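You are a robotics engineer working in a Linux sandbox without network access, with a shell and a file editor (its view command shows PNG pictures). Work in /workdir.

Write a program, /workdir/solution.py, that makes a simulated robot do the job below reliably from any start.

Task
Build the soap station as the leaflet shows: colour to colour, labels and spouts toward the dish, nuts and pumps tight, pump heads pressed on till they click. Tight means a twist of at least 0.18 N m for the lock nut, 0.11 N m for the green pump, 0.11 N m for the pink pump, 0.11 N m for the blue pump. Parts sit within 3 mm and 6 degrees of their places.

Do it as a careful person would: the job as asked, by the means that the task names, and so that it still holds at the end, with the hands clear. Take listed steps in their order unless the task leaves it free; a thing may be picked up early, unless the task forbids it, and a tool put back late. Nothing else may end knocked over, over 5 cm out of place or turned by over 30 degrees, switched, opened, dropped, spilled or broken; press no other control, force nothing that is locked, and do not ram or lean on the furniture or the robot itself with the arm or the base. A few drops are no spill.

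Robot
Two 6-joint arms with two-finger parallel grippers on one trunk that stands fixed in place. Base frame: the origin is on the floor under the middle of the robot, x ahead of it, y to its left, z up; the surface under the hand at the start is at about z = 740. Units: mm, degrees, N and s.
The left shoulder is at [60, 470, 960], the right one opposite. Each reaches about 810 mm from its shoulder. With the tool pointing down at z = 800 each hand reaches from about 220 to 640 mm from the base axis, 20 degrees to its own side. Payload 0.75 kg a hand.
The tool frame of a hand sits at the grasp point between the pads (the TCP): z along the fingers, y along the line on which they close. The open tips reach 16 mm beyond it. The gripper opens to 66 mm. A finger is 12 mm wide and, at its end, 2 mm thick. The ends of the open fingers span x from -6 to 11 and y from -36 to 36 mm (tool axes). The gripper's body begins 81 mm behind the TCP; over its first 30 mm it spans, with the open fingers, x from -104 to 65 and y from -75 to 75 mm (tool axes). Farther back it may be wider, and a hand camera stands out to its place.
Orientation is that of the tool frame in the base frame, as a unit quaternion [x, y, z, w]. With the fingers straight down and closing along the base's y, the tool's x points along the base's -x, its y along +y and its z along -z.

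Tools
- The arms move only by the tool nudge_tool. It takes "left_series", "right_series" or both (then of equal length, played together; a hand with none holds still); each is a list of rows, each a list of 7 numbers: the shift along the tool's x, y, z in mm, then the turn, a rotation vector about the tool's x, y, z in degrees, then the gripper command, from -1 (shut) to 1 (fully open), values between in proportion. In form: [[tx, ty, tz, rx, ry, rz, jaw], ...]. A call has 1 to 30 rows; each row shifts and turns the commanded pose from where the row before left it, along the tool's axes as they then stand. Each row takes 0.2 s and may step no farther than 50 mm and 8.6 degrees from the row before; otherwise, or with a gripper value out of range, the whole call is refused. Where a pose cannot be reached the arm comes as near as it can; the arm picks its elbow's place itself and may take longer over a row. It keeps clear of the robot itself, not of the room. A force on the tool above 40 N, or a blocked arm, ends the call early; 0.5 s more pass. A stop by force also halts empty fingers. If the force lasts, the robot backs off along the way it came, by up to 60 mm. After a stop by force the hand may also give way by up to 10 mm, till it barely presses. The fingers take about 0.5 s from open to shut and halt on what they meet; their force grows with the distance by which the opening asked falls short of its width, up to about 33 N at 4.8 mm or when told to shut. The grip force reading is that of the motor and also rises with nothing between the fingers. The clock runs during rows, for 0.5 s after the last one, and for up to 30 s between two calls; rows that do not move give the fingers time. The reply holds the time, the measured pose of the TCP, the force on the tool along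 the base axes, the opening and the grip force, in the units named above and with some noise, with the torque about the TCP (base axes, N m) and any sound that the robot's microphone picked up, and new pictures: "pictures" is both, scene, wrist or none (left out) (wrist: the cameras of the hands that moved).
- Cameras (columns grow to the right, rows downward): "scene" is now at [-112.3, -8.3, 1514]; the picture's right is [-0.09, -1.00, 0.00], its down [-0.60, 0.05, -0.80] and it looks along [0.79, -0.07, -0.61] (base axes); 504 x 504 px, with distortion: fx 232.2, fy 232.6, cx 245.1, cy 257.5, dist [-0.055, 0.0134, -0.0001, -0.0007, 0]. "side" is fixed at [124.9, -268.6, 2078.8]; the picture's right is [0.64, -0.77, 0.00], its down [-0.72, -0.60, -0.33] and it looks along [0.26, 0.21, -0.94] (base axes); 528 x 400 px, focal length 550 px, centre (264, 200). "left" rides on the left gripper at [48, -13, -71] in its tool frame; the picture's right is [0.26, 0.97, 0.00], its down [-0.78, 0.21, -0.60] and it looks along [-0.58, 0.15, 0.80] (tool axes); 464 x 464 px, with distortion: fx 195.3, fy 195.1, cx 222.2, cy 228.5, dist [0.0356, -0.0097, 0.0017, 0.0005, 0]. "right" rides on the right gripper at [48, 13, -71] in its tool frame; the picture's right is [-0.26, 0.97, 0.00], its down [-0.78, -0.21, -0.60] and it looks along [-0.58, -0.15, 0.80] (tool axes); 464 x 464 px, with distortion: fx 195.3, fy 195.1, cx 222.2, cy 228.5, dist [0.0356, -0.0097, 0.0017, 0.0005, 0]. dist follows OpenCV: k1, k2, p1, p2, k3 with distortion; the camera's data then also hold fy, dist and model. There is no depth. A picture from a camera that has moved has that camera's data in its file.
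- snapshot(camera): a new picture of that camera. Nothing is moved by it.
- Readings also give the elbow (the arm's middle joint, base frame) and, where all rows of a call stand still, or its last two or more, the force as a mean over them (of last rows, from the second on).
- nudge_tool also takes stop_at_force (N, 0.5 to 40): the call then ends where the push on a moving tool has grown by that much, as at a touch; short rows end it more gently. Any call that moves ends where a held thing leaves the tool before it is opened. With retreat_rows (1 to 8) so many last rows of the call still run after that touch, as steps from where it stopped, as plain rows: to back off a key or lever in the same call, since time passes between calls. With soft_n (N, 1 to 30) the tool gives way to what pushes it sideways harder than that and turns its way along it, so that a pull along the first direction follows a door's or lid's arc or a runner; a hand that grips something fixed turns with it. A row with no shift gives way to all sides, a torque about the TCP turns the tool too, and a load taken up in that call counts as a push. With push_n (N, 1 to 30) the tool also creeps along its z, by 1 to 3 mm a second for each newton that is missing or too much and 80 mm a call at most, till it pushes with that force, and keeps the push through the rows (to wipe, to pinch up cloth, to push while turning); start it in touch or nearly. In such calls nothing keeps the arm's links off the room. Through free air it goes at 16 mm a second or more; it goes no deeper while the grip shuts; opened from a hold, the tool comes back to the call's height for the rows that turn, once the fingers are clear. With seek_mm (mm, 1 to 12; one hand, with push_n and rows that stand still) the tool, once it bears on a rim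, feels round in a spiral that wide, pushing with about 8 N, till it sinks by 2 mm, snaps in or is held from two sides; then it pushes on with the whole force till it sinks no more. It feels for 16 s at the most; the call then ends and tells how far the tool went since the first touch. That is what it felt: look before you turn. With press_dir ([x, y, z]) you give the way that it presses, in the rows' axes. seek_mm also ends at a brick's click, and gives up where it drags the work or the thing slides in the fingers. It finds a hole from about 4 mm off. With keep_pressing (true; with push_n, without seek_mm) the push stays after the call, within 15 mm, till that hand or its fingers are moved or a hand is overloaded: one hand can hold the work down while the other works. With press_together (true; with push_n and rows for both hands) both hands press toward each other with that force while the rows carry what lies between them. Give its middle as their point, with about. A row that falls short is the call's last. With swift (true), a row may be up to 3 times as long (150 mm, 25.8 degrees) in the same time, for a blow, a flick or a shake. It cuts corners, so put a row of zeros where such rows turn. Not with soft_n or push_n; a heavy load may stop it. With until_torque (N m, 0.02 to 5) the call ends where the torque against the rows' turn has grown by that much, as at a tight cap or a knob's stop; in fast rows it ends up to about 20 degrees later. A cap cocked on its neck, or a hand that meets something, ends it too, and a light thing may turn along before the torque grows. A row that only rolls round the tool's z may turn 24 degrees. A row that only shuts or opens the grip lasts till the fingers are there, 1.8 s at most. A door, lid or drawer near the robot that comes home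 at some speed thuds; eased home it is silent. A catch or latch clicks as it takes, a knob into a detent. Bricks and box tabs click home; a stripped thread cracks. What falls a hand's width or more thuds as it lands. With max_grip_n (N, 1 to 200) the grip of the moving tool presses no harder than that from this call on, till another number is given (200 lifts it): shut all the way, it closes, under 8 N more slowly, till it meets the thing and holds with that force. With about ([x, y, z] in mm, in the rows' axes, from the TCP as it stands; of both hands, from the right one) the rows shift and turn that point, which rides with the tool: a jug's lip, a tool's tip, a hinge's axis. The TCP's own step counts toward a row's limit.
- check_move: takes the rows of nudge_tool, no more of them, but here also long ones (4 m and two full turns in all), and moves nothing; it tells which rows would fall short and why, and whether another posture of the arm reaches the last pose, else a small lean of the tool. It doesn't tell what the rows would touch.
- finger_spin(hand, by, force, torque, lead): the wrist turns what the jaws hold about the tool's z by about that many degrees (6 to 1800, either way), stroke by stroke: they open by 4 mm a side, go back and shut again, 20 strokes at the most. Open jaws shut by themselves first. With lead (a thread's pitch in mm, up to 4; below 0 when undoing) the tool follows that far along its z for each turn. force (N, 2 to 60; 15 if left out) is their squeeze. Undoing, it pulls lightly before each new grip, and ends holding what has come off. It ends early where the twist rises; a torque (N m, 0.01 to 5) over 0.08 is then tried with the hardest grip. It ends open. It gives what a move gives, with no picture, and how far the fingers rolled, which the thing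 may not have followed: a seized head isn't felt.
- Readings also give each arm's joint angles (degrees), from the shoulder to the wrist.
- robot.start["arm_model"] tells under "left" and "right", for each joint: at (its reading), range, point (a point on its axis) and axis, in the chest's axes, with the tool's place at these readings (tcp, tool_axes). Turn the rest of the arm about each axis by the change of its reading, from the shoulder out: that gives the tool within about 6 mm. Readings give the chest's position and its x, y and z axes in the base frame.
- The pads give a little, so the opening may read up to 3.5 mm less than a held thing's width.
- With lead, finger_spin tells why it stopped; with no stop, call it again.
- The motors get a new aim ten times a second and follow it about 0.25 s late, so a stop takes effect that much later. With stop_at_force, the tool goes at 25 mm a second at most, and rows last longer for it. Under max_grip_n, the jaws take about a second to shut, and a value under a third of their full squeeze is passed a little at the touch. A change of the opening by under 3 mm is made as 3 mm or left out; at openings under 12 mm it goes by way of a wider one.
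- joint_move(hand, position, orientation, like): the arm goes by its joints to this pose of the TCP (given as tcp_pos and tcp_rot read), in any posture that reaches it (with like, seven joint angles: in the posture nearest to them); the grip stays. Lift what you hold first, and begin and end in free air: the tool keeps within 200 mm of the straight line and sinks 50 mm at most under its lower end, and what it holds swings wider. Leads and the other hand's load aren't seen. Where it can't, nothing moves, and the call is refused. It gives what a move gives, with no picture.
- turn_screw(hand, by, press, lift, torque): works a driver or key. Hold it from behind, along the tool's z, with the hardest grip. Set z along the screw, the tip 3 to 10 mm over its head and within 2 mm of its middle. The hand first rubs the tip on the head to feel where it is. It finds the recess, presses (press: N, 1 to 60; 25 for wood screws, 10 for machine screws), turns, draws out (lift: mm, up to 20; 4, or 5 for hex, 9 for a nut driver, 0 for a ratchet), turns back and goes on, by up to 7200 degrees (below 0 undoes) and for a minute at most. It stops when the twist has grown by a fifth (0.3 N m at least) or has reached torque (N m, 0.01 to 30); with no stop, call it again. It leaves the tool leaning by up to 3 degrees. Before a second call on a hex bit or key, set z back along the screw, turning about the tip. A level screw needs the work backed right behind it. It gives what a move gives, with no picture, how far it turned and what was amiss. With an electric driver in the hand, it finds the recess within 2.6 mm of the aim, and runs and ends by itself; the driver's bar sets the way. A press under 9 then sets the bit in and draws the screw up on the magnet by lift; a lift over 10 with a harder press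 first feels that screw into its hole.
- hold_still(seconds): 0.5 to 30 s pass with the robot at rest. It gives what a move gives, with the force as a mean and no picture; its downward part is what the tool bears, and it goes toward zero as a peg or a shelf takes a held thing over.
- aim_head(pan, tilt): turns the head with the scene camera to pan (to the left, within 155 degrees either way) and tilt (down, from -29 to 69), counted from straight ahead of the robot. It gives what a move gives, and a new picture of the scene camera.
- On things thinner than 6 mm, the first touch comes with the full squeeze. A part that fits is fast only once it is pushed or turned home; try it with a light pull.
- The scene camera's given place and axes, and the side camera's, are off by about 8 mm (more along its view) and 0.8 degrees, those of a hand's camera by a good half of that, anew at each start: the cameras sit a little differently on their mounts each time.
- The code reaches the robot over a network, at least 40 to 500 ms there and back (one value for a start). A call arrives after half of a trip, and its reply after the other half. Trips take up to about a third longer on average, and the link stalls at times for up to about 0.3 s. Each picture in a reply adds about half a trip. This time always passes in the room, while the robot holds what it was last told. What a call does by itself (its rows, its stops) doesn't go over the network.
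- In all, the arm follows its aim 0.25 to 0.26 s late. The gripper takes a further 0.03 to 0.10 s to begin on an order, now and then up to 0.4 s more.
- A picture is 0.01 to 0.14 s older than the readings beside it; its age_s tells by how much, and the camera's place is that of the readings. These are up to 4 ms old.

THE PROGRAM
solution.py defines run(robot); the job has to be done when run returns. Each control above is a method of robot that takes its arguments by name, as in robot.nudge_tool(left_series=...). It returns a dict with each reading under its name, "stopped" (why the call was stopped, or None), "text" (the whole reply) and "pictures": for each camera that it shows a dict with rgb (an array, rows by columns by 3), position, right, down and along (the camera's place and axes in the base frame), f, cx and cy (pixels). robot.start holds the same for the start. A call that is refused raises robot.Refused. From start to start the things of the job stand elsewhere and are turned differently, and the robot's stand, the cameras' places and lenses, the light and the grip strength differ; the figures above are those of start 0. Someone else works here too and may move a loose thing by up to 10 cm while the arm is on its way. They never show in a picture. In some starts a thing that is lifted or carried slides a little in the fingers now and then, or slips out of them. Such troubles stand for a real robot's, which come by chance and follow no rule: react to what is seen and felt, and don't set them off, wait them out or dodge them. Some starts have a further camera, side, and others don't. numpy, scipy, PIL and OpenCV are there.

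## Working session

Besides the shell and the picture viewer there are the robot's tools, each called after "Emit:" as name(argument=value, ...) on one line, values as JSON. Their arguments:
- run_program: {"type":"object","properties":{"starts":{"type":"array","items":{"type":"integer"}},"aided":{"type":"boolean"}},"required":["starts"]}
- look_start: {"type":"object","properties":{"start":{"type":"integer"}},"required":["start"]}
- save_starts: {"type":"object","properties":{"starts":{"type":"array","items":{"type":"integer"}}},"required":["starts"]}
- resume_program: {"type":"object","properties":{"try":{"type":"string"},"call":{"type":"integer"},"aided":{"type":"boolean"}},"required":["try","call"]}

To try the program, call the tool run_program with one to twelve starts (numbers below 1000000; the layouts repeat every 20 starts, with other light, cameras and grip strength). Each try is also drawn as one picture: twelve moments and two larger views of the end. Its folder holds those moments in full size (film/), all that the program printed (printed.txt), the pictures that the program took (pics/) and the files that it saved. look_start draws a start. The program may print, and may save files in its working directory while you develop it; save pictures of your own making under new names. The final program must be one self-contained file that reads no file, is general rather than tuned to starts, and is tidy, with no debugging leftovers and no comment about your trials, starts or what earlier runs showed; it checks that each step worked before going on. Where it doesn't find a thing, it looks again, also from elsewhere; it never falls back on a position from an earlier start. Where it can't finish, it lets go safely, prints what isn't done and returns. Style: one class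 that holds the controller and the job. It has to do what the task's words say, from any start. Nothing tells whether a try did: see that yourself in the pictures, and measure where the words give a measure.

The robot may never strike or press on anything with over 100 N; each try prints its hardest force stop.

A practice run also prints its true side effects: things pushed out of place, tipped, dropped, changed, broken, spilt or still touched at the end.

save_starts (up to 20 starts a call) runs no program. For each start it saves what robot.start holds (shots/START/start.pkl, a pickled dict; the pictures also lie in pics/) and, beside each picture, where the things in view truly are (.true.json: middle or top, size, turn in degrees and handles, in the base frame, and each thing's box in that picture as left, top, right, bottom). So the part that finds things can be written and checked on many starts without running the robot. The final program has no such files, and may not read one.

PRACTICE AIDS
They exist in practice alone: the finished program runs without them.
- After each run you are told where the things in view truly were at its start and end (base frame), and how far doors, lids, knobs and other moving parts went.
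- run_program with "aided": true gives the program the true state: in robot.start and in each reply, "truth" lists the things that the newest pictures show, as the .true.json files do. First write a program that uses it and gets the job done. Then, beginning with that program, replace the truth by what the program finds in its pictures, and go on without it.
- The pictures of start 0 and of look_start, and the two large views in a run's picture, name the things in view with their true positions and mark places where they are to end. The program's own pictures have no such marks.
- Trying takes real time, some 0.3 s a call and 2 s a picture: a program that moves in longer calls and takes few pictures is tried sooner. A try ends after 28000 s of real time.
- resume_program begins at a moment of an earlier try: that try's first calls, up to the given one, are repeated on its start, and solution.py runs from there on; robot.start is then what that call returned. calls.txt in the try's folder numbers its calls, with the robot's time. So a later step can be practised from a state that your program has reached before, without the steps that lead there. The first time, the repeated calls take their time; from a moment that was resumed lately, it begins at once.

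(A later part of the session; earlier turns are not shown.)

```bash
cd /workdir && cat src/f_handle.py src/g_fasten.py
```

```text
    # ------------------------------------------------------------ choosing a grip

    def awkwardness(self, arm, tools, lift):
        """For an array of tool poses: how hard it is to be there and lift mm higher."""
        usable, cost = (np.abs(tools[..., 2, 1]) < 0.6) & (tools[..., 2, 2] < -0.6), np.full(tools.shape[:-2], np.inf)
        tools = tools[usable]
        cost[usable] = np.maximum(*(effort(self.joints_for(arm, shift(z=z) @ tools)) for z in (0, lift)))
        cost[usable] += 2.1 * (1 + tools[:, 2, 2]) + 3 * tools[:, 2, 1] ** 2
        return cost

    def hindrance(self, arm, tool, width, points):
        """How much other things are in the way of hand and arm at a tool pose."""
        touches = self.clearance(arm, self.joints_for(arm, tool), points, width + 4, limit=1) < -0.5
        return np.inf if touches else crowding(tool, width, points, -1.5)

    @staticmethod
    def headroom(thing):
        """How high over its seat a thing is brought before it goes in."""
        return thing.kind.entry + 20 - thing.model.corners[:, 2].min()

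    def plan(self, thing, start, goals, arms, choice=None):
        """The best arm, grip and goal for taking a thing from the start pose (None: the hand) to one of the goals."""
        kind, points, known = thing.kind, self.obstacles(thing), {}
        choice = choice or kind.grips
        poses, own = np.array([grip.pose for grip in choice]), np.array([grip.cost for grip in choice])
        costs = np.array([own + (0 if start is None else self.awkwardness(arm, start @ poses, kind.lift))
                          + self.awkwardness(arm, np.array(goals)[:, None] @ poses, self.headroom(thing)) for arm in arms])
        best = Record(cost=np.inf)
        for index in np.argsort(costs, None):
            a, s, g = np.unravel_index(index, costs.shape)
            cost = costs[a, s, g]
            if cost >= best.cost:
                break
            for tool in (pose @ poses[g] for pose in (start, goals[s]) if pose is not None):
                key = a, (tool.round(2) + 0.0).tobytes()
                if key not in known and cost < best.cost:
                    known[key] = self.hindrance(arms[a], tool, choice[g].width, points)
                cost += known.get(key, 0)
            if cost < best.cost:
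                best = Record(cost=cost, arm=arms[a], grip=choice[g], goal=goals[s])
        return best

    # ------------------------------------------------------------ taking and putting

    def miss(self, arm, goal):
        """How far the fingertips, or the foot of what they hold, lie to the side of where they would at goal."""
        points = np.array([(0, -20, TIP), (0, 20, TIP)])
        if arm.held:
            corners = arm.held.model.corners
            points = place(arm.held.pose, corners[corners[:, 2] < corners[:, 2].min() + 1])
        return norm((place(self.pose_of(arm), points) - place(goal, points))[:, :2], axis=1).max()

    def trim(self, arm, goal, point):
        """The joint angles that take out a small error at a point of the tool with the wrist alone."""
        tool = self.pose_of(arm)
        there = shift(*-place(tool, point))
        motion = adjoint(there @ arm.base) @ jacobian(ORIGIN, arm.q + arm.offset)
        error = untwist(there @ goal @ inv(there @ tool))
        rows = np.diag([1, 1, 0, 0.3, 0.3, 1])
        return arm.q + np.r_[0, 0, 0, np.linalg.lstsq(rows @ motion[:, 3:], rows @ error, rcond=None)[0]]

    def steer(self, arm, goal, watch, point=TIP * Z, tolerance=0.6, tries=4):
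        """Brings the tool to goal(), which follows the estimate, looking at the watched things after each move."""
        for _ in range(tries):
            error = untwist(inv(self.pose_of(arm) @ shift(*point)) @ goal() @ shift(*point))
            if norm(error[:3]) > 2.5 or norm(error[3:]) > 1.5:
                self.slide(arm, goal(), 15)
            view = self.follow(arm, [self.trim(arm, goal(), point)], look=True)
            fits = self.watch(view, *watch)
            if self.miss(arm, goal()) < tolerance:
                break
        return fits

    def lower(self, arm, depth, pace=6.0, push=None):
        """Goes straight down, and tells how far it fell short."""
        goal = shift(z=-depth) @ self.pose_of(arm)
        self.slide(arm, goal, pace, push=None if push is None else -push * Z)
        return self.pose_of(arm)[2, 3] - goal[2, 3]

    def grasp(self, arm, thing, grip):
        """Grips a thing where it is, and tells its pose in the hand."""
        def above(height):
            return withdrawn(self.pose_of(thing) @ grip.pose, height)

        def height():
            return self.pose_of(arm)[2, 3] - above(0)[2, 3]

        tip, points = place(above(0), TIP * Z), self.obstacles()
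        clear = np.clip(points[norm((points - tip)[:, :2], axis=1) < 45, 2].max() - tip[2] + 8, 20, 90)
        arm.jaw = float(min((grip.width + 20) / 33 - 1, 1))
        view = self.travel(arm, above(clear + 25), look=True)
        if not self.see(view, thing, thing.least).good:
            raise Trouble(f'the {thing.name} is not where it was')
        if not self.steer(arm, lambda: above(clear), [thing], tolerance=1.5)[0].good:
            raise Trouble(f'the {thing.name} has moved')
        spare = gap_to(self.obstacles(thing), hand_at(above(0), grip.width), 14)
        self.set_jaws(arm, grip.width + np.clip(1.3 * spare, 7, 18))
        self.steer(arm, lambda: above(0), [thing], tolerance=1.0, tries=2)
        if abs(height()) > 1:
            self.lower(arm, height())
        self.set_jaws(arm, 0)
        note('gripped', thing.name, arm.width, 'of', grip.width, untwist(inv(self.pose_of(arm)) @ above(0)))
        if not -4.5 < arm.width - grip.width < 2:
            raise Trouble(f'the {thing.name} is not in the fingers')
        slip = untwist(inv(self.pose_of(arm)) @ above(0)) * (1, 0, 1, 0, 1, 0)
        return twist(slip) @ inv(grip.pose)

    def take(self, arm, thing, grip):
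        held, thing.origin = self.grasp(arm, thing, grip), self.pose_of(thing)
        self.assume(thing, arm, held, (0.5, 0.3, 0.4, 0.6, 0.8, 1.2), grip.pose)
        self.loosen(arm.slot[:6], 0.05)
        arm.held, arm.span = thing, arm.width
        self.see(self.lift(arm), thing)

    def lift(self, arm):
        """Raises the held thing from its place, first drawing it out from under whatever lies over it."""
        thing, tool = arm.held, self.pose_of(arm)
        points, load = self.obstacles(thing), (thing.model, thing.pose)

        def room(aside):
            way = [aside * share + 8 * Z for share in (0.3, 0.6, 1)] + [aside + z * Z for z in range(25, 100, 15)]
            gaps = [self.clearance(arm, self.joints_for(arm, shift(*move) @ tool), points, arm.width, load, 8) for move in way]
            return min(gaps) + np.mean(gaps) - norm(aside) / 100

        if self.pose_of(thing)[2, 2] < 0.7:
            aside = max([ORIGIN] + [heading(yaw) * far for far in (35, 70) for yaw in range(0, 360, 30)], key=room)
            note('lift', aside, room(aside))
            self.slide(arm, shift(z=10) @ tool, 6)
            tool = shift(*aside) @ tool
            self.slide(arm, shift(z=10) @ tool, 10)
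        return self.slide(arm, shift(z=thing.kind.lift) @ tool, 12, look=True)

    def release(self, arm, parent, pose, sigmas):
        """Opens the fingers and draws the hand up, clear of the thing."""
        thing = arm.held
        self.assume(thing, parent, pose, sigmas)
        arm.held = None
        self.set_jaws(arm, arm.width + 12)
        return self.slide(arm, shift(z=40) @ self.pose_of(arm), 12, look=True)

    def sink(self, arm, goal, point, depth):
        """One step down that may meet something, the wrist first taking out the sideways error."""
        trimmed = self.trim(arm, goal, point)
        below = self.tool_at(arm, trimmed)
        below[2, 3] = self.pose_of(arm)[2, 3] - depth
        self.follow(arm, [trimmed, *self.line(arm, self.tool_at(arm, trimmed), below, 3)], push=ORIGIN)

    def seek(self, arm):
        """Lets the hand feel round for the opening."""
        down = [float(v) for v in inv(self.pose_of(arm))[:3, :3] @ -Z]
        self.play(arm, [arm.aim], may_stop=True, push_n=5, seek_mm=4, press_dir=down)
        arm.aim = arm.q
        self.relax(arm)

    def insert(self, arm, above, watch):
        """Sets the held thing into its opening; above(height) is the tool's pose with it that high over its seat."""
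        thing, kind = arm.held, arm.held.kind
        foot, inside = thing.pose[:3, 3], max(kind.entry - 9, (kind.entry + 3 * kind.rest) / 4)
        home = inside + 1 if kind.rest else min(kind.entry / 5, 2.5)

        def offset():
            return place(self.pose_of(arm), foot) - place(above(0), foot)

        for attempt in range(4):
            aside = shift(*heading(137 * attempt) * 0.6 * attempt)
            self.steer(arm, lambda: aside @ above(kind.entry + 5), [*watch, thing], foot, tries=3)
            note('hover', self.off_seat(thing))
            stalls = 0
            while stalls < 3 and offset()[2] > inside:
                before = offset()[2]
                self.sink(arm, aside @ above(before), foot, 3.5)
                stalls += before - offset()[2] < 1.2
                note('sunk', self.off_seat(thing))
            for sought in range(3):
                leeway = 1.5 * (sought > 0) * (not kind.rest)
                if offset()[2] <= inside + 1 + leeway:
                    self.slide(arm, shift(*offset()[:2]) @ above(min(kind.rest, offset()[2])), 5, push=-2 * Z)
                    note('down', self.off_seat(thing))
                if offset()[2] <= home + leeway:
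                    return
                if sought == 2 or sought and before - offset()[2] < 1:
                    break
                before = offset()[2]
                self.seek(arm)
                note('sought', self.off_seat(thing))
            self.lower(arm, offset()[2] - kind.entry - 8)
        raise Trouble(f'the {thing.name} does not go in')
    # ------------------------------------------------------------ screwing and pressing

    def accesses(self, points, action):
        """The ways in which the fingertips may come down on each of these points, tilted away from a shoulder."""
        most, usual = (6, 3) if action == 'screw' else (30, 15)
        for arm, tilt in itertools.product(self.arms, np.linspace(0, most, 5)):
            outward = np.tile(np.eye(4), (len(points), 1, 1))
            outward[:, :3, :3] = Rotation.from_rotvec(np.outer(bearing((points - arm.shoulder).T) * RAD, Z)).as_matrix()
            outward[:, :3, 3] = points
            tools = outward @ pointing(ORIGIN, 0, tilt) @ shift(z=-TIP)
            yield Record(arm=arm, tilt=tilt, tools=tools, cost=self.awkwardness(arm, tools, 10) + (tilt / usual) ** 2)

    def access(self, point, action):
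        """The best arm for working down on a point, and its tool's pose, told from that point."""
        way = min(self.accesses(point[None], action), key=lambda way: way.cost[0])
        if way.cost[0] == np.inf:
            raise Trouble('no arm reaches that far')
        self.make_room(way.arm)
        return way.arm, shift(*-point) @ way.tools[0]

    def roll(self, arm, angle, step=24.0, look=False, **options):
        """Turns the last joint alone; tells the torque that it then bears, and whether it was stopped."""
        count, aim = int(abs(angle) / step) + 1, arm.aim + angle * np.eye(6)[5]
        view = self.nudge(arm, [[0, 0, 0, 0, 0, float(angle / count), arm.jaw]] * count, look, **options)
        torque = -np.dot(self.reply[arm.name + '_ft_torque'], self.tcp(self.reply, arm.name)[:3, 2])
        stopped, arm.aim = self.reply['stopped'], arm.q if self.reply['stopped'] else aim
        if stopped:
            view = self.play(arm, [np.r_[aim[:5], arm.q[5]]], look)
        note('roll', arm.q[5].round(1), 'torque %.3f' % torque, arm.width)
        return Record(torque=torque * np.sign(angle), stopped=stopped, view=view)

    def screw(self, thing):
        """Runs a nut or pump down its thread by strokes of the wrist, and tightens it."""
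        stand, kind = self.things['stand'], thing.kind
        arm, tool = self.access(place(self.pose_of(stand), (*thing.seat[:2, 3], BAR_TOP)), 'screw')
        width, watch, frictions = kind.grips[0].width, [stand, self.things['bar'], thing], [0.11]
        push, met = 0, thing.turned > 0.8 * kind.travel

        def goal(height=0.0):
            axis = place(self.pose_of(stand), (*thing.pose[:2, 3], BAR_TOP + 12))
            pose = shift(*axis + height * Z) @ tool @ shift(z=8.5 - 0.25 * angle_between(tool[:3, 2], -Z))
            return pose @ turn(Z, -STROKE / 2 - self.joints_for(arm, pose)[5]) @ shift(x=-1)

        arm.jaw = (width + 13) / 33 - 1
        self.watch(self.travel(arm, goal(55), look=True), *watch)
        self.steer(arm, lambda: goal(32), watch, tolerance=1.5)
        for stroke in range(14):
            self.steer(arm, goal, watch, 8 * Z, tolerance=1.0, tries=3)
            self.level(arm, goal()[2, 3])
            self.set_jaws(arm, 0)
            note('stroke', stroke, arm.name, 'left', self.off_seat(thing)[:3], untwist(inv(goal()) @ self.pose_of(arm)), arm.width)
            if abs(arm.width - width + 1) > 3:
                raise Trouble(f'the {thing.name} is not in the fingers')
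            if push:
                self.follow(arm, [arm.q], push=-push * Z)
            yaw = yaw_of(self.pose_of(stand))
            if met:
                self.tighten(arm, thing, np.mean(frictions))
            if thing.twist < 0.5 * kind.twist and arm.width > 15:
                met = self.run_down(arm, thing, np.mean(frictions))
                if met:
                    self.tighten(arm, thing, np.mean(frictions))
            if push:
                self.relax(arm)
            self.set_jaws(arm, width + 13)
            self.loosen(thing.slot, (0, 0, 1.5, 0, 0, 0))
            thing.pose[2, 3] = thing.seat[2, 3] + kind.rest * max(1 - thing.turned / kind.travel, 0) * (thing.twist < 0.5 * kind.twist)
            if self.tight(thing):
                self.watch(self.slide(arm, shift(z=40) @ self.pose_of(arm), 12, look=True), *watch)
                return
            back = self.roll(arm, -STROKE / 2 - arm.q[5], look=True)
            frictions.append(back.torque)
            self.watch(back.view, stand)
            if abs(wrap(yaw_of(self.pose_of(stand)) - yaw)) > 4:
                push = min(push + 5, 10)
        raise Trouble(f'the {thing.name} does not get tight')

    def run_down(self, arm, thing, friction):
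        """One stroke, slow and watched where the thread may end; tells whether it met resistance."""
        stand = self.things['stand']
        yaw = yaw_of(self.pose_of(stand))
        while arm.q[5] < STROKE / 2 - 30:
            free, left, before = 0.8 * thing.kind.travel - thing.turned, STROKE / 2 - arm.q[5], arm.q[5]
            if free > 60:
                turned = self.roll(arm, min(free, left), 24, until_torque=0.07)
            else:
                turned = self.roll(arm, min(75, left), 10, look=True, until_torque=0.07)
                if not self.see(turned.view, stand).good or abs(wrap(yaw_of(self.pose_of(stand)) - yaw)) > 4:
                    turned.stopped = True
            thing.turned += arm.q[5] - before
            if turned.stopped or turned.torque > friction + 0.12:
                return True
        return False

    def tighten(self, arm, thing, friction):
        """Turns on by small steps while the twist rises, until it has clearly passed the one asked for."""
        twists = []
        while len(twists) < 12 and thing.twist <= thing.kind.twist + 0.04 and arm.q[5] < JOINT_HIGH[5] and arm.width > 15:
            twists.append(self.roll(arm, 2.5).torque - friction)
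            surely = max(sum(twists[-count:]) / count - 2 * TORQUE_NOISE / np.sqrt(count) for count in (1, 2, 3))
            thing.twist = max(thing.twist, surely if surely > 0.06 else 0)
            if len(twists) >= 5 and surely < 0.02:
                break
        note('twist', thing.name, thing.twist)

    @staticmethod
    def tight(thing):
        return thing.twist > thing.kind.twist + 0.02

    def level(self, arm, height):
        """Brings the tool to within a little of a height."""
        for _ in range(3):
            excess = self.pose_of(arm)[2, 3] - height
            if -1.5 < excess < 2.5:
                break
            self.lower(arm, excess - 0.5)

    def bear_down(self, arm, thing, clicks):
        """Pushes down ever harder until more than so many clicks have been heard."""
        aim = arm.aim
        for force in range(4, 33, 4):
            if self.clicks > clicks or self.reply['stopped']:
                break
            self.play(arm, [aim + self.strain(arm, arm.q, -share * Z) for share in (force - 2, force)], may_stop=True)
            note('press', force, place(inv(self.pose_of(self.things['stand'])), place(self.pose_of(arm), TIP * Z)), self.reply[arm.name + '_force'])
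        self.relax(arm)
        thing.clicked = self.clicks > clicks

    def press(self, thing, again):
        """Presses a head onto its pump with the shut fingers, until it clicks or, if pressed again, is found to be home."""
        stand = self.things['stand']
        watch = stand, self.things['bar'], thing

        def top():
            return place(self.pose_of(thing), thing.model.corners[:, 2].max() * Z)

        arm, tool = self.access(top(), 'press')
        arm.jaw = -1.0
        self.watch(self.travel(arm, shift(*top() + 30 * Z) @ tool, look=True), *watch)
        self.steer(arm, lambda: shift(*top() + 5 * Z) @ tool, watch, tolerance=1.0)
        clicks = self.clicks
        self.lower(arm, place(self.pose_of(arm), TIP * Z)[2] - top()[2], 3, 2)
        self.bear_down(arm, thing, clicks)
        rise = place(self.pose_of(arm), TIP * Z)[2] - place(self.pose_of(stand) @ thing.seat, thing.model.corners)[:, 2].max()
        thing.clicked |= again and rise < 0.5 * thing.kind.rest
        if thing.clicked:
            thing.pose[2, 3] = thing.seat[2, 3]
        self.watch(self.slide(arm, shift(z=30) @ self.pose_of(arm), 8, look=True), *watch)
        if not thing.clicked:
            raise Trouble(f'the {thing.name} does not click')
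```

```bash
cd /workdir && cat src/g_stand.py src/h_job.py src/z_run.py
```

```text
    # ------------------------------------------------------------ bringing the stand within reach

    def on_stand(self):
        return [thing for thing in self.things.values() if thing.parent is self.things['stand']]

    def free_for_stand(self, poses, gap, overhang=1.0):
        """Which of these poses leave the stand on the table between the trays, and gap mm from everything."""
        stand = self.things['stand']
        points = np.unique((self.obstacles(stand, *self.on_stand())[:, :2] / 4).round(), axis=0) * 4
        free = []
        for pose in poses:
            near = points[(np.abs(points - pose[:2, 3]) < 150).all(1)]
            outside = np.abs((near - pose[:2, 3]) @ pose[:2, :2]) - STAND_HALF
            free.append((outside.max(1) > gap).all() and pose[0, 3] - np.abs(pose[0, :2]) @ STAND_HALF > self.front - overhang)
        return np.array(free)

    def stand_places(self):
        low, high = sorted(tray.pose[1, 3] for tray in self.trays)
        poses = np.array([upright(self.front + depth + np.abs(heading(yaw)[:2]) @ STAND_HALF, y, TABLE, yaw)
                          for yaw in range(0, 360, 15) for depth in (3, 20, 45, 75, 110) for y in np.arange(low + 180, high - 180, 9)])
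        return poses[self.free_for_stand(poses, 9)]

    def foresee(self, step):
        """For each grip: how hard it will be for each arm to take a step's thing, and how crowded its seat will be."""
        thing, stand = self.things[step.name], self.things['stand']
        steps = list(itertools.takewhile(lambda other: other is not step, itertools.chain(*self.panels)))
        built = np.vstack([stand.model.skin] + [place(other.seat, model_of(other.name).skin) for other in steps if other.action == 'put'])
        others = self.obstacles(thing, stand, *(self.things[other.name] for other in steps))
        tools = self.pose_of(thing) @ np.array([grip.pose for grip in thing.kind.grips])
        taking = np.array([[grip.cost for grip in thing.kind.grips] + self.awkwardness(arm, tools, thing.kind.lift) for arm in self.arms])
        others = others[norm(others - self.pose_of(thing)[:3, 3], axis=1) < 250]
        for g in np.flatnonzero(taking.min(0) < 7):
            taking[:, g] += crowding(tools[g], thing.kind.grips[g].width, others)
        seats = [step.seat @ turn(Z, yaw) for yaw in ((0, 180) if thing.model.period == 180 else (0,))]
        putting = [(g, seat @ grip.pose, crowding(seat @ grip.pose, grip.width, built))
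                   for g, grip in enumerate(thing.kind.grips) for seat in seats if abs(grip.tilt) <= 50]
        return Record(tools=tools, taking=taking, putting=[way for way in putting if way[2] < np.inf])

    def reach_costs(self, step, poses):
        """How hard a step is with the stand at each of these poses, its posts and bottles in the way of the hand."""
        if step.action != 'put':
            return np.min([way.cost for way in self.accesses((poses @ step.seat)[:, :3, 3], step.action)], 0)
        thing, step.outlook = self.things[step.name], step.outlook or self.foresee(step)
        tilts = np.array([grip.tilt for grip in thing.kind.grips])
        row = np.array([(x, ROW, z, 1) for x in np.linspace(*POSTS, 5) for z in (60, 90, 119)])
        row, costs = (poses @ row.T)[:, :3].transpose(0, 2, 1).reshape(-1, 3), np.full(len(poses), np.inf)
        for arm, reach in zip(self.arms, step.outlook.taking):
            taking = np.tile(reach[:, None], len(poses))
            for g in np.flatnonzero(reach < 7):
                gap = distances(PALM.planes, place(inv(step.outlook.tools[g]), row)).reshape(len(poses), -1).min(1)
                taking[g] += np.where(gap < 8, np.inf, 2 * (gap < 14))
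            if thing.model.period == 0:
                taking = np.array([taking[tilts == tilt].min(0) for tilt in tilts])
            if thing.model.size < 70:
                taking = np.minimum(taking, DETOUR)
            for g, tool, crowded in step.outlook.putting:
                if taking[g].min() <= DETOUR:
                    costs = np.minimum(costs, taking[g] + crowded + self.awkwardness(arm, poses @ tool, self.headroom(thing)))
        return costs

    def best_place(self, steps):
        """Where the stand should be for the first of these steps; None: here.

        It is to be moved seldom and early, and to be turned little once the bottles are in.
        """
        poses = np.array([self.pose_of(self.things['stand']), *self.places])
        extra = 0.2 * (poses[:, 0, 3] - np.abs(poses[:, 0, :2]) @ STAND_HALF < self.front + 10)
        extra[1:] += np.where(self.free_for_stand(self.places, 6), 0.05, np.inf)
        near = norm((poses - poses[0])[:, :2] @ (120, 0, 0, 1), axis=1) < 35
        yaws = bearing(poses[:, :2, 0].T)
        turns, total, moves = np.abs(wrap(yaws[:, None] - yaws)), np.zeros(len(poses)), np.zeros((len(poses), 1))
        light = [step for panel in self.panels[:2] for step in panel] + self.panels[2][:1]
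        for later, step in enumerate(reversed(steps)):
            if step.costs is None:
                step.outlook = None
                step.costs = self.reach_costs(step, self.places)
            costs = np.where(step.stuck & near, np.inf, np.r_[self.reach_costs(step, poses[:1]), step.costs])
            total = np.minimum(costs, 1000) + extra + (moves + total).min(1)
            moves = (6 + turns / 100 if any(step is other for other in light) else 10 + turns / 8) - 0.05 * later
            np.fill_diagonal(moves, 0)
        best = (moves[0] + total).argmin()
        return poses[best] if best else None

    def stand_routes(self, start, goal, overhang):
        """The clearest ways for the stand, each as an array of poses, that turn it where there is room for it."""
        middle, turning = np.mean([tray.pose[1, 3] for tray in self.trays]), wrap(yaw_of(goal) - yaw_of(start))
        bends = [[(self.front + depth, middle + aside, share) for share in (0, 1)] for depth in (80, 110, 140) for aside in (0, -15, 15)]
        routes = []
        for bend, angle in itertools.product([[], *bends], [turning, turning - 360 * np.sign(turning)][:1 + (abs(turning) > 140)]):
            stops = np.array([(*start[:2, 3], 0), *bend, (*goal[:2, 3], 1)]) * (1, 1, angle) + (0, 0, yaw_of(start))
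            ways = [np.linspace(a, b, int(norm((b - a) / (9, 9, 4))) + 2)[1:] for a, b in zip(stops, stops[1:])]
            routes.append(np.array([upright(x, y, TABLE, yaw) for x, y, yaw in np.vstack(ways)]))
        blocked = [np.sum(~self.free_for_stand(route, 4, overhang)) for route in routes]
        return [route for route, count in zip(routes, blocked) if count == min(blocked)]

    def plan_shift(self, goal, laden):
        """The best arm, grip and way for moving the stand toward a pose, as far as the arm can follow."""
        stand, options = self.things['stand'], []
        start, points, others = self.pose_of(stand), self.obstacles(), self.obstacles(stand, *self.on_stand())
        if laden:
            choice = grips(43.7, 74, LENGTHWISE, self.things[list(self.pockets)[1] + ' bottle'].pose[:2, 3])
        else:
            choice = grips(59.7, 20, LENGTHWISE, (0, ROW))
            choice += [grip for x in (-28.5, 28.5) for grip in grips(11.1, 18, (-90, 90), (x, ROW), cost=2)]
        routes = self.stand_routes(start, goal, 18 if laden else 60)
        for arm, grip in itertools.product(self.arms, choice):
            first = self.awkwardness(arm, np.array([start @ grip.pose]), 10)[0]
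            if first < 6:
                first += self.hindrance(arm, start @ grip.pose, grip.width, points)
            for route in routes if first < 9 else ():
                stretch = np.maximum(55 - self.joints_for(arm, route @ grip.pose)[:, 2], 0) / 12
                costs = np.maximum.accumulate(self.awkwardness(arm, route @ grip.pose, 10) + stretch)
                count = np.sum(costs < 7.5)
                if count:
                    cost = grip.cost + max(first, costs[count - 1]) + 0.05 * count + 0.5 * (len(route) - count) + 6 * (count < len(route))
                    options.append(Record(cost=cost, arm=arm, grip=grip, route=route[:count], whole=count == len(route)))
        for way in sorted(options, key=lambda way: way.cost):
            postures = self.joints_for(way.arm, way.route[::-4] @ way.grip.pose)
            if all(self.clearance(way.arm, q, others, way.grip.width + 8, limit=4) >= 4 for q in postures):
                return way
        raise Trouble('the stand cannot be moved')

    def haul(self, arm, hold, poses, weight, friction):
        """Moves the gripped stand through these poses, bearing its weight or pulling against its friction (N)."""
        loads = []
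        for before, after in zip([self.pose_of(arm) @ inv(hold), *poses], poses):
            feet = place(after, STAND_FEET)
            forces = (friction * unit((feet - place(before, STAND_FEET)) * (1, 1, 0)) + weight * Z) / 4
            loads.append((forces.sum(0), np.cross(feet - (after @ hold)[:3, 3], forces).sum(0)))
        self.follow(arm, self.joints_for(arm, poses @ hold), loads=loads, may_stop=True)
        note('hauled', weight, friction, untwist(inv(poses[-1]) @ self.pose_of(arm) @ inv(hold)), arm.width, self.reply[arm.name + '_force'])
        return not self.reply['stopped']

    def carry_stand(self, arm, hold, route):
        """Carries the light stand just clear of the table."""
        start = self.pose_of(self.things['stand'])
        for weight in (5, 8, 11):
            going = self.haul(arm, hold, np.array([shift(z=z) @ start for z in (2, 4, 6, 8)]), weight, 0)
            if not going or (self.pose_of(arm) @ inv(hold))[2, 3] > TABLE + 3:
                break
        if going and self.haul(arm, hold, shift(z=8) @ route, weight, 0):
            self.haul(arm, hold, np.array([shift(z=z) @ route[-1] for z in (6, 4, 2, 0)]), weight, 0)

    def drag_stand(self, arm, hold, route):
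        """Slides the laden stand over the table."""
        going = self.haul(arm, hold, np.repeat(route, 2, 0), 1, 4)
        for friction in (4.5, 5.5, 6.5):
            if going and apart(self.pose_of(arm) @ inv(hold), route[-1]) > 7:
                going = self.haul(arm, hold, route[[-1, -1]], 1, friction)

    def shift_stand(self, goal):
        """Moves the stand to a pose, gripping anew where an arm can follow no farther."""
        stand = self.things['stand']
        laden = any(thing.name.endswith('bottle') for thing in self.on_stand())
        for _ in range(5):
            way = self.plan_shift(goal, laden)
            arm = way.arm
            note('drag', arm.name, way.grip.tilt, way.grip.width, len(way.route), way.whole, untwist(self.pose_of(stand)), untwist(goal))
            self.make_room(arm)
            hold = inv(self.grasp(arm, stand, way.grip))
            (self.drag_stand if laden else self.carry_stand)(arm, hold, way.route)
            end = self.pose_of(arm) @ inv(hold)
            end = upright(*end[:2, 3], TABLE, yaw_of(end))
            self.assume(stand, None, end, (4, 4, 0.3, 0.1, 0.1, 3))
            if arm.width > 5:
                self.slide(arm, end @ hold, 3, push=-3 * Z, may_stop=True)
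                self.relax(arm)
            self.set_jaws(arm, arm.width + 12 * (arm.width > 5))
            self.see(self.slide(arm, withdrawn(self.pose_of(arm), 70), 12, look=True), stand)
            self.inspect(stand)
            note('dragged', untwist(self.pose_of(stand)))
            if apart(self.pose_of(stand), goal) < (20 if way.whole else 9):
                return
    # ------------------------------------------------------------ the job

    def off_seat(self, thing, pose=None):
        return untwist(inv(self.pose_of(self.things['stand']) @ thing.seat) @ (self.pose_of(thing) if pose is None else pose))

    def sits(self, thing, pose):
        """Whether a thing at this pose lies in its place on the stand, or ready to be screwed or pressed down there."""
        off, kind = self.off_seat(thing, pose), thing.kind
        turned = abs(off[5]) if thing.model.period else 0
        rise = off[2] - kind.rest - 1.5 if kind.rest else off[2] + abs(off[4]) * RAD * thing.model.corners[:, 0].max()
        return norm(off[:2]) < (4 if kind.rest else 2.8) and rise < 3.2 and norm(off[3:5]) < 6 and turned < 5

    def free_spots(self, thing):
        """Poses in, between and just beside the trays in which a thing can rest with room round it."""
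        points, spots = self.obstacles(thing), []
        rests = [rest for rest in thing.kind.poses if abs(place(rest, thing.model.corners)[:, 2].min()) < 1.5]
        low, high = sorted(tray.pose[1, 3] for tray in self.trays)
        for rest, _ in itertools.product(rests, range(1500)):
            x, y, yaw = self.rng.uniform((self.front + 40, low - 90, 0), (self.front + 260, high + 200, 360))
            spot = upright(x, y, self.floor_at((x, y, TABLE)), yaw) @ rest
            if place(spot, thing.model.corners)[:, 0].min() > self.front + 15 and all(
                    gap_to(points, [(thing.model, shift(z=z) @ spot)], 14) >= 14 for z in (0, 35, 70)):
                spots.append(spot)
        if thing.parent is not None and thing.kind.lift < 50 and self.floor_at(thing.origin[:3, 3]) == TRAY_FLOOR:
            spots.append(thing.origin)
        if not spots:
            raise Trouble(f'there is no room for the {thing.name}')
        return np.array(spots)

    def plan_relay(self, thing, goals, arms, choice):
        """The best way to set a thing down, best in a tray, where it can be taken in a way that suits one of the goals."""
        kind, start, spots = thing.kind, None if thing.parent else self.pose_of(thing), self.free_spots(thing)
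        first, second = (np.array([grip.pose for grip in ways]) for ways in (choice, kind.grips))
        there = [(0 if start is None else self.awkwardness(arm, start @ first, 30))
                 + self.awkwardness(arm, spots[:, None] @ first, 30) for arm in arms]
        onward = [self.awkwardness(arm, spots[:, None] @ second, kind.lift) + np.minimum(
            self.awkwardness(arm, np.array(goals)[:, None] @ second, self.headroom(thing)).min(0),
            [15 + grip.tilt ** 2 / 400 for grip in kind.grips]) for arm in self.arms]
        outside = 1.5 * np.array([self.floor_at(spot[:3, 3]) == TABLE for spot in spots])
        hopes, way = np.min(there, (0, 2)) + np.minimum(np.min(onward, (0, 2)), 30) + outside, Record(cost=np.inf)
        for k in itertools.takewhile(lambda k: hopes[k] < way.cost - 0.5, np.argsort(hopes)[:40]):
            other = self.plan(thing, start, [spots[k]], arms, choice)
            if other.cost < way.cost:
                other.cost += outside[k] + min(self.plan(thing, spots[k], goals, self.arms).cost, 30)
            way = min(way, other, key=lambda way: way.cost)
        return way

    def relay(self, thing, way):
        """Carries a thing to a free spot and sets it down."""
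        def above(height):
            return shift(z=height) @ way.goal @ inv(thing.pose)

        if way.cost == np.inf:
            raise Trouble(f'the {thing.name} cannot be moved to a better place')
        note('relay', thing.name, way.cost, way.arm.name, way.grip.tilt, untwist(way.goal))
        arm = self.fetch(thing, way)
        self.see(self.travel(arm, above(30), look=True), thing)
        self.slide(arm, above(8), 8)
        self.lower(arm, (self.pose_of(arm) - above(0))[2, 3], 4, 2)
        self.see(self.release(arm, None, way.goal, (3, 3, 3, 3, 3, 3)), thing)
        self.inspect(thing)

    def fetch(self, thing, way):
        if not way.arm.held:
            self.make_room(way.arm)
            self.take(way.arm, thing, way.grip)
        return way.arm

    @staticmethod
    def present_grip(arm):
        return Record(pose=inv(arm.held.pose), width=arm.width, tilt=0, cost=0)

    def put(self, step):
        """Carries a thing to its seat on the stand, or else prepares for that."""
        stand, thing = self.things['stand'], self.things[step.name]
        goals = [self.pose_of(stand) @ step.seat @ turn(Z, yaw) for yaw in range(0, 360, thing.model.period or 15)]
        if thing.parent is None:
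            arms, choice, lying = self.arms, [*thing.kind.grips, *thing.kind.makeshifts], thing.pose[2, 2] < 0.7
            way, bound = self.plan(thing, self.pose_of(thing), goals, arms), 4 if lying and step.tries < 4 else 2 * DETOUR
        else:
            arms, choice, lying = [thing.parent], [self.present_grip(thing.parent)], False
            way, bound = self.plan(thing, None, goals, arms, choice), 0 if step.tries % 3 == 0 else np.inf
        if way.cost < bound:
            note('plan', thing.name, way.cost, way.arm.name, way.grip.tilt)
            thing.seat = inv(self.pose_of(stand)) @ way.goal
            self.seat(self.fetch(thing, way), [self.things[name] for name in step.hosts])
            return
        way = self.plan_relay(thing, goals, arms, choice)
        if way.cost < 30 or step.stuck or lying or thing.parent is not None:
            self.relay(thing, way)
            step.stuck, step.costs = False, None
        else:
            note('stuck', thing.name)
            step.stuck = True

    def seat(self, arm, hosts):
        """Brings the held thing over its seat, lowers it in and lets go."""
        stand, thing, kind = self.things['stand'], arm.held, arm.held.kind

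        def above(height):
            offsets = [place(host.pose, host.model.corners[:, 2].max() * Z) - host.seat[:3, 3] for host in hosts]
            aside = np.mean(offsets or [ORIGIN], 0) * (1, 1, 0)
            return shift(z=height) @ self.pose_of(stand) @ shift(*aside) @ thing.seat @ inv(thing.pose)

        tube = -thing.model.corners[:, 2].min()
        if self.watch(self.travel(arm, above(kind.entry + tube + 22), look=True), stand, *hosts, thing)[0].lost:
            raise Trouble('the stand is not where it was')
        if tube > 1:
            self.steer(arm, lambda: above(kind.entry + tube + 8), [stand, *hosts, thing], place(thing.pose, -tube * Z), 2)
            self.watch(self.slide(arm, above(kind.entry + tube - 25), 8, look=True), stand, *hosts, thing)
        clicks = self.clicks
        self.insert(arm, above, [stand, *hosts])
        if kind is KINDS['head']:
            self.bear_down(arm, thing, clicks)
        pose = inv(self.pose_of(stand)) @ above(0 if thing.clicked else kind.rest) @ thing.pose
        self.watch(self.release(arm, stand, pose, kind.play), stand, thing)
        note('left', self.off_seat(thing))

    def view_stand(self, count, *things):
        """Pictures of the stand and of these things on it, each with the stand's pose in it."""
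        stand, views = self.things['stand'], []
        centre = place(self.pose_of(stand), 50 * Z)
        for view in self.look_round(self.nearest_arm(centre), centre, count, (230, 290)):
            fit = self.watch(view, stand, *things)[0]
            if fit.good:
                views.append(Record(**vars(view), stand=fit.pose))
        if len(views) < 2:
            raise Trouble('the stand is not where it was')
        return views

    def confirm(self, thing, views=()):
        """Compares a thing's place on the stand with other poses; if it clearly lies elsewhere, it counts as loose."""
        for again in (False, True):
            views = [*views, *self.view_stand(5)] if again or not views else views
            for view in views:
                view.pose = self.pose_of(self.things['stand']) @ inv(view.stand)
            home = fit_views(views, thing.model, self.pose_of(thing), thing.kind.play, self.bodies(thing))
            rival = fit_freely(views, thing.model, home.pose, self.bodies(thing))
            best = rival if rival.share > home.share + 0.09 else home
            note('confirm', thing.name, 'share %.2f' % home.share, self.off_seat(thing, home.pose), 'share %.2f' % rival.share, self.off_seat(thing, rival.pose))
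            if best.share > 0.45 and self.sits(thing, best.pose) or thing.twist or thing.clicked:
                return
        if best.share > thing.kind.plain:
            self.add_thing(thing.name, best.pose, (1, 1, 1, 1, 1, 2))
        else:
            self.search(thing.name, self.add_thing(thing.name, best.pose, np.ones(6)).pose[:3, 3], views)

    def done(self, step):
        thing = self.things[step.name]
        return thing.parent is self.things['stand'] and {
            'put': True, 'screw': self.tight(thing), 'press': thing.clicked}[step.action]

    def pending(self):
        return [step for panel in self.panels for step in panel if not self.done(step)]

    def advance(self):
        """Works on the first step that is not done, with the stand where the arms reach best."""
        steps = self.pending()
        step, thing = steps[0], self.things[steps[0].name]
        stand = self.things['stand']
        astray = thing.parent is None and gap_to(place(thing.pose, thing.model.skin), [(stand.model, stand.pose)], 3) < 3
        goal = None if astray or any(arm.held for arm in self.arms) else self.best_place(steps)
        if goal is not None:
            self.shift_stand(goal)
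        if step.action == 'put':
            self.put(step)
        elif step.action == 'screw':
            self.screw(thing)
        else:
            self.press(thing, step.tries > 2)

    def clear_hands(self):
        """After a mishap: opens the fingers that carry nothing, and raises the hands."""
        for arm in self.arms:
            self.relax(arm)
            if arm.held and arm.width < arm.span - 5:
                self.add_thing(arm.held.name, self.pose_of(arm.held), np.ones(6))
                arm.held = None
            if not arm.held and arm.jaw == -1 and arm.width > 3:
                self.set_jaws(arm, arm.width + 12)
            if self.pose_of(arm)[2, 3] < 940:
                self.slide(arm, withdrawn(self.pose_of(arm), 50 + 45 * (arm.held is not None and arm.held.kind.lift > 50)), 10)

    def recover(self, step):
        """Finds out how things are after a step went wrong."""
        self.clear_hands()
        stand, thing = self.things['stand'], self.things[step.name]
        self.inspect(stand)
        if thing.parent is stand:
            self.confirm(thing)
        elif thing.parent is None:
            was, step.costs = thing.pose[:3, 3], None
            if norm(self.search(thing.name, was).pose[:3, 3] - was) < 5:
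                thing.least = 0.36
        else:
            self.make_room(thing.parent)
            self.cov[np.ix_(thing.slot, thing.slot)] += 0.3 * self.slack(thing)
            for view in self.look_round(thing.parent, place(self.pose_of(stand), 22 * Z), 3):
                self.watch(view, stand, thing)

    def review(self, panel):
        """Looks at what a panel of the leaflet has added, and takes up again what is amiss."""
        things = [self.things[step.name] for step in panel if step.action == 'put']
        views = self.view_stand(3, *things)
        for thing in things:
            self.confirm(thing, views)
            if thing.name.endswith('bottle') and thing.parent and self.labels(thing, views)[0] < -0.5:
                if self.labels(thing, views + self.view_stand(5)).argmax():
                    self.find_label(self.add_thing(thing.name, self.pose_of(thing), np.ones(6)), views)

    def assemble(self):
        for panel in self.panels:
            troubled, step = False, panel[0]
            while not all(step.checked for step in panel):
                step = step if troubled else next((step for step in panel if not self.done(step)), panel[-1])
                step.tries += 1
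                if step.tries > 10:
                    raise Trouble(f'the {step.name} was tried too often')
                try:
                    if troubled:
                        self.recover(step)
                    elif not self.done(step):
                        self.advance()
                    else:
                        self.review(panel)
                        for other in panel:
                            other.checked = self.done(other)
                    troubled = False
                    self.checkpoint(step.action + ' ' + step.name)
                except Trouble as trouble:
                    note('TROUBLE', trouble)
                    troubled = True

    def prepare(self):
        self.survey()
        pumps = sorted(COLOURS, key=lambda colour: self.things[colour + ' pump'].pose[2, 2] < 0.7)
        self.panels, self.places = leaflet_steps(self.pockets, pumps), self.stand_places()
        self.checkpoint('surveyed')

    def retire(self):
        """Sets down what a hand still holds, and takes the hands away from the work."""
        self.clear_hands()
        for arm in self.arms:
            if arm.held:
                self.relay(arm.held, self.plan_relay(arm.held, [arm.held.origin], [arm], [self.present_grip(arm)]))
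        for arm in self.arms:
            self.park(arm)

    def work(self):
        for task in (self.prepare, self.assemble):
            try:
                task()
            except (Trouble, self.robot.Refused) as trouble:
                print('Stopped:', trouble)
                break
        try:
            self.retire()
        except (Trouble, self.robot.Refused) as trouble:
            print('The hands could not be cleared:', trouble)
        left = ', '.join(f'{step.action} {step.name}' for step in self.pending()) if self.panels else 'all of the job'
        print(f'Not done: {left}.' if left else 'The soap station is built.')
def run(robot):
    SoapStation(robot).work()
```

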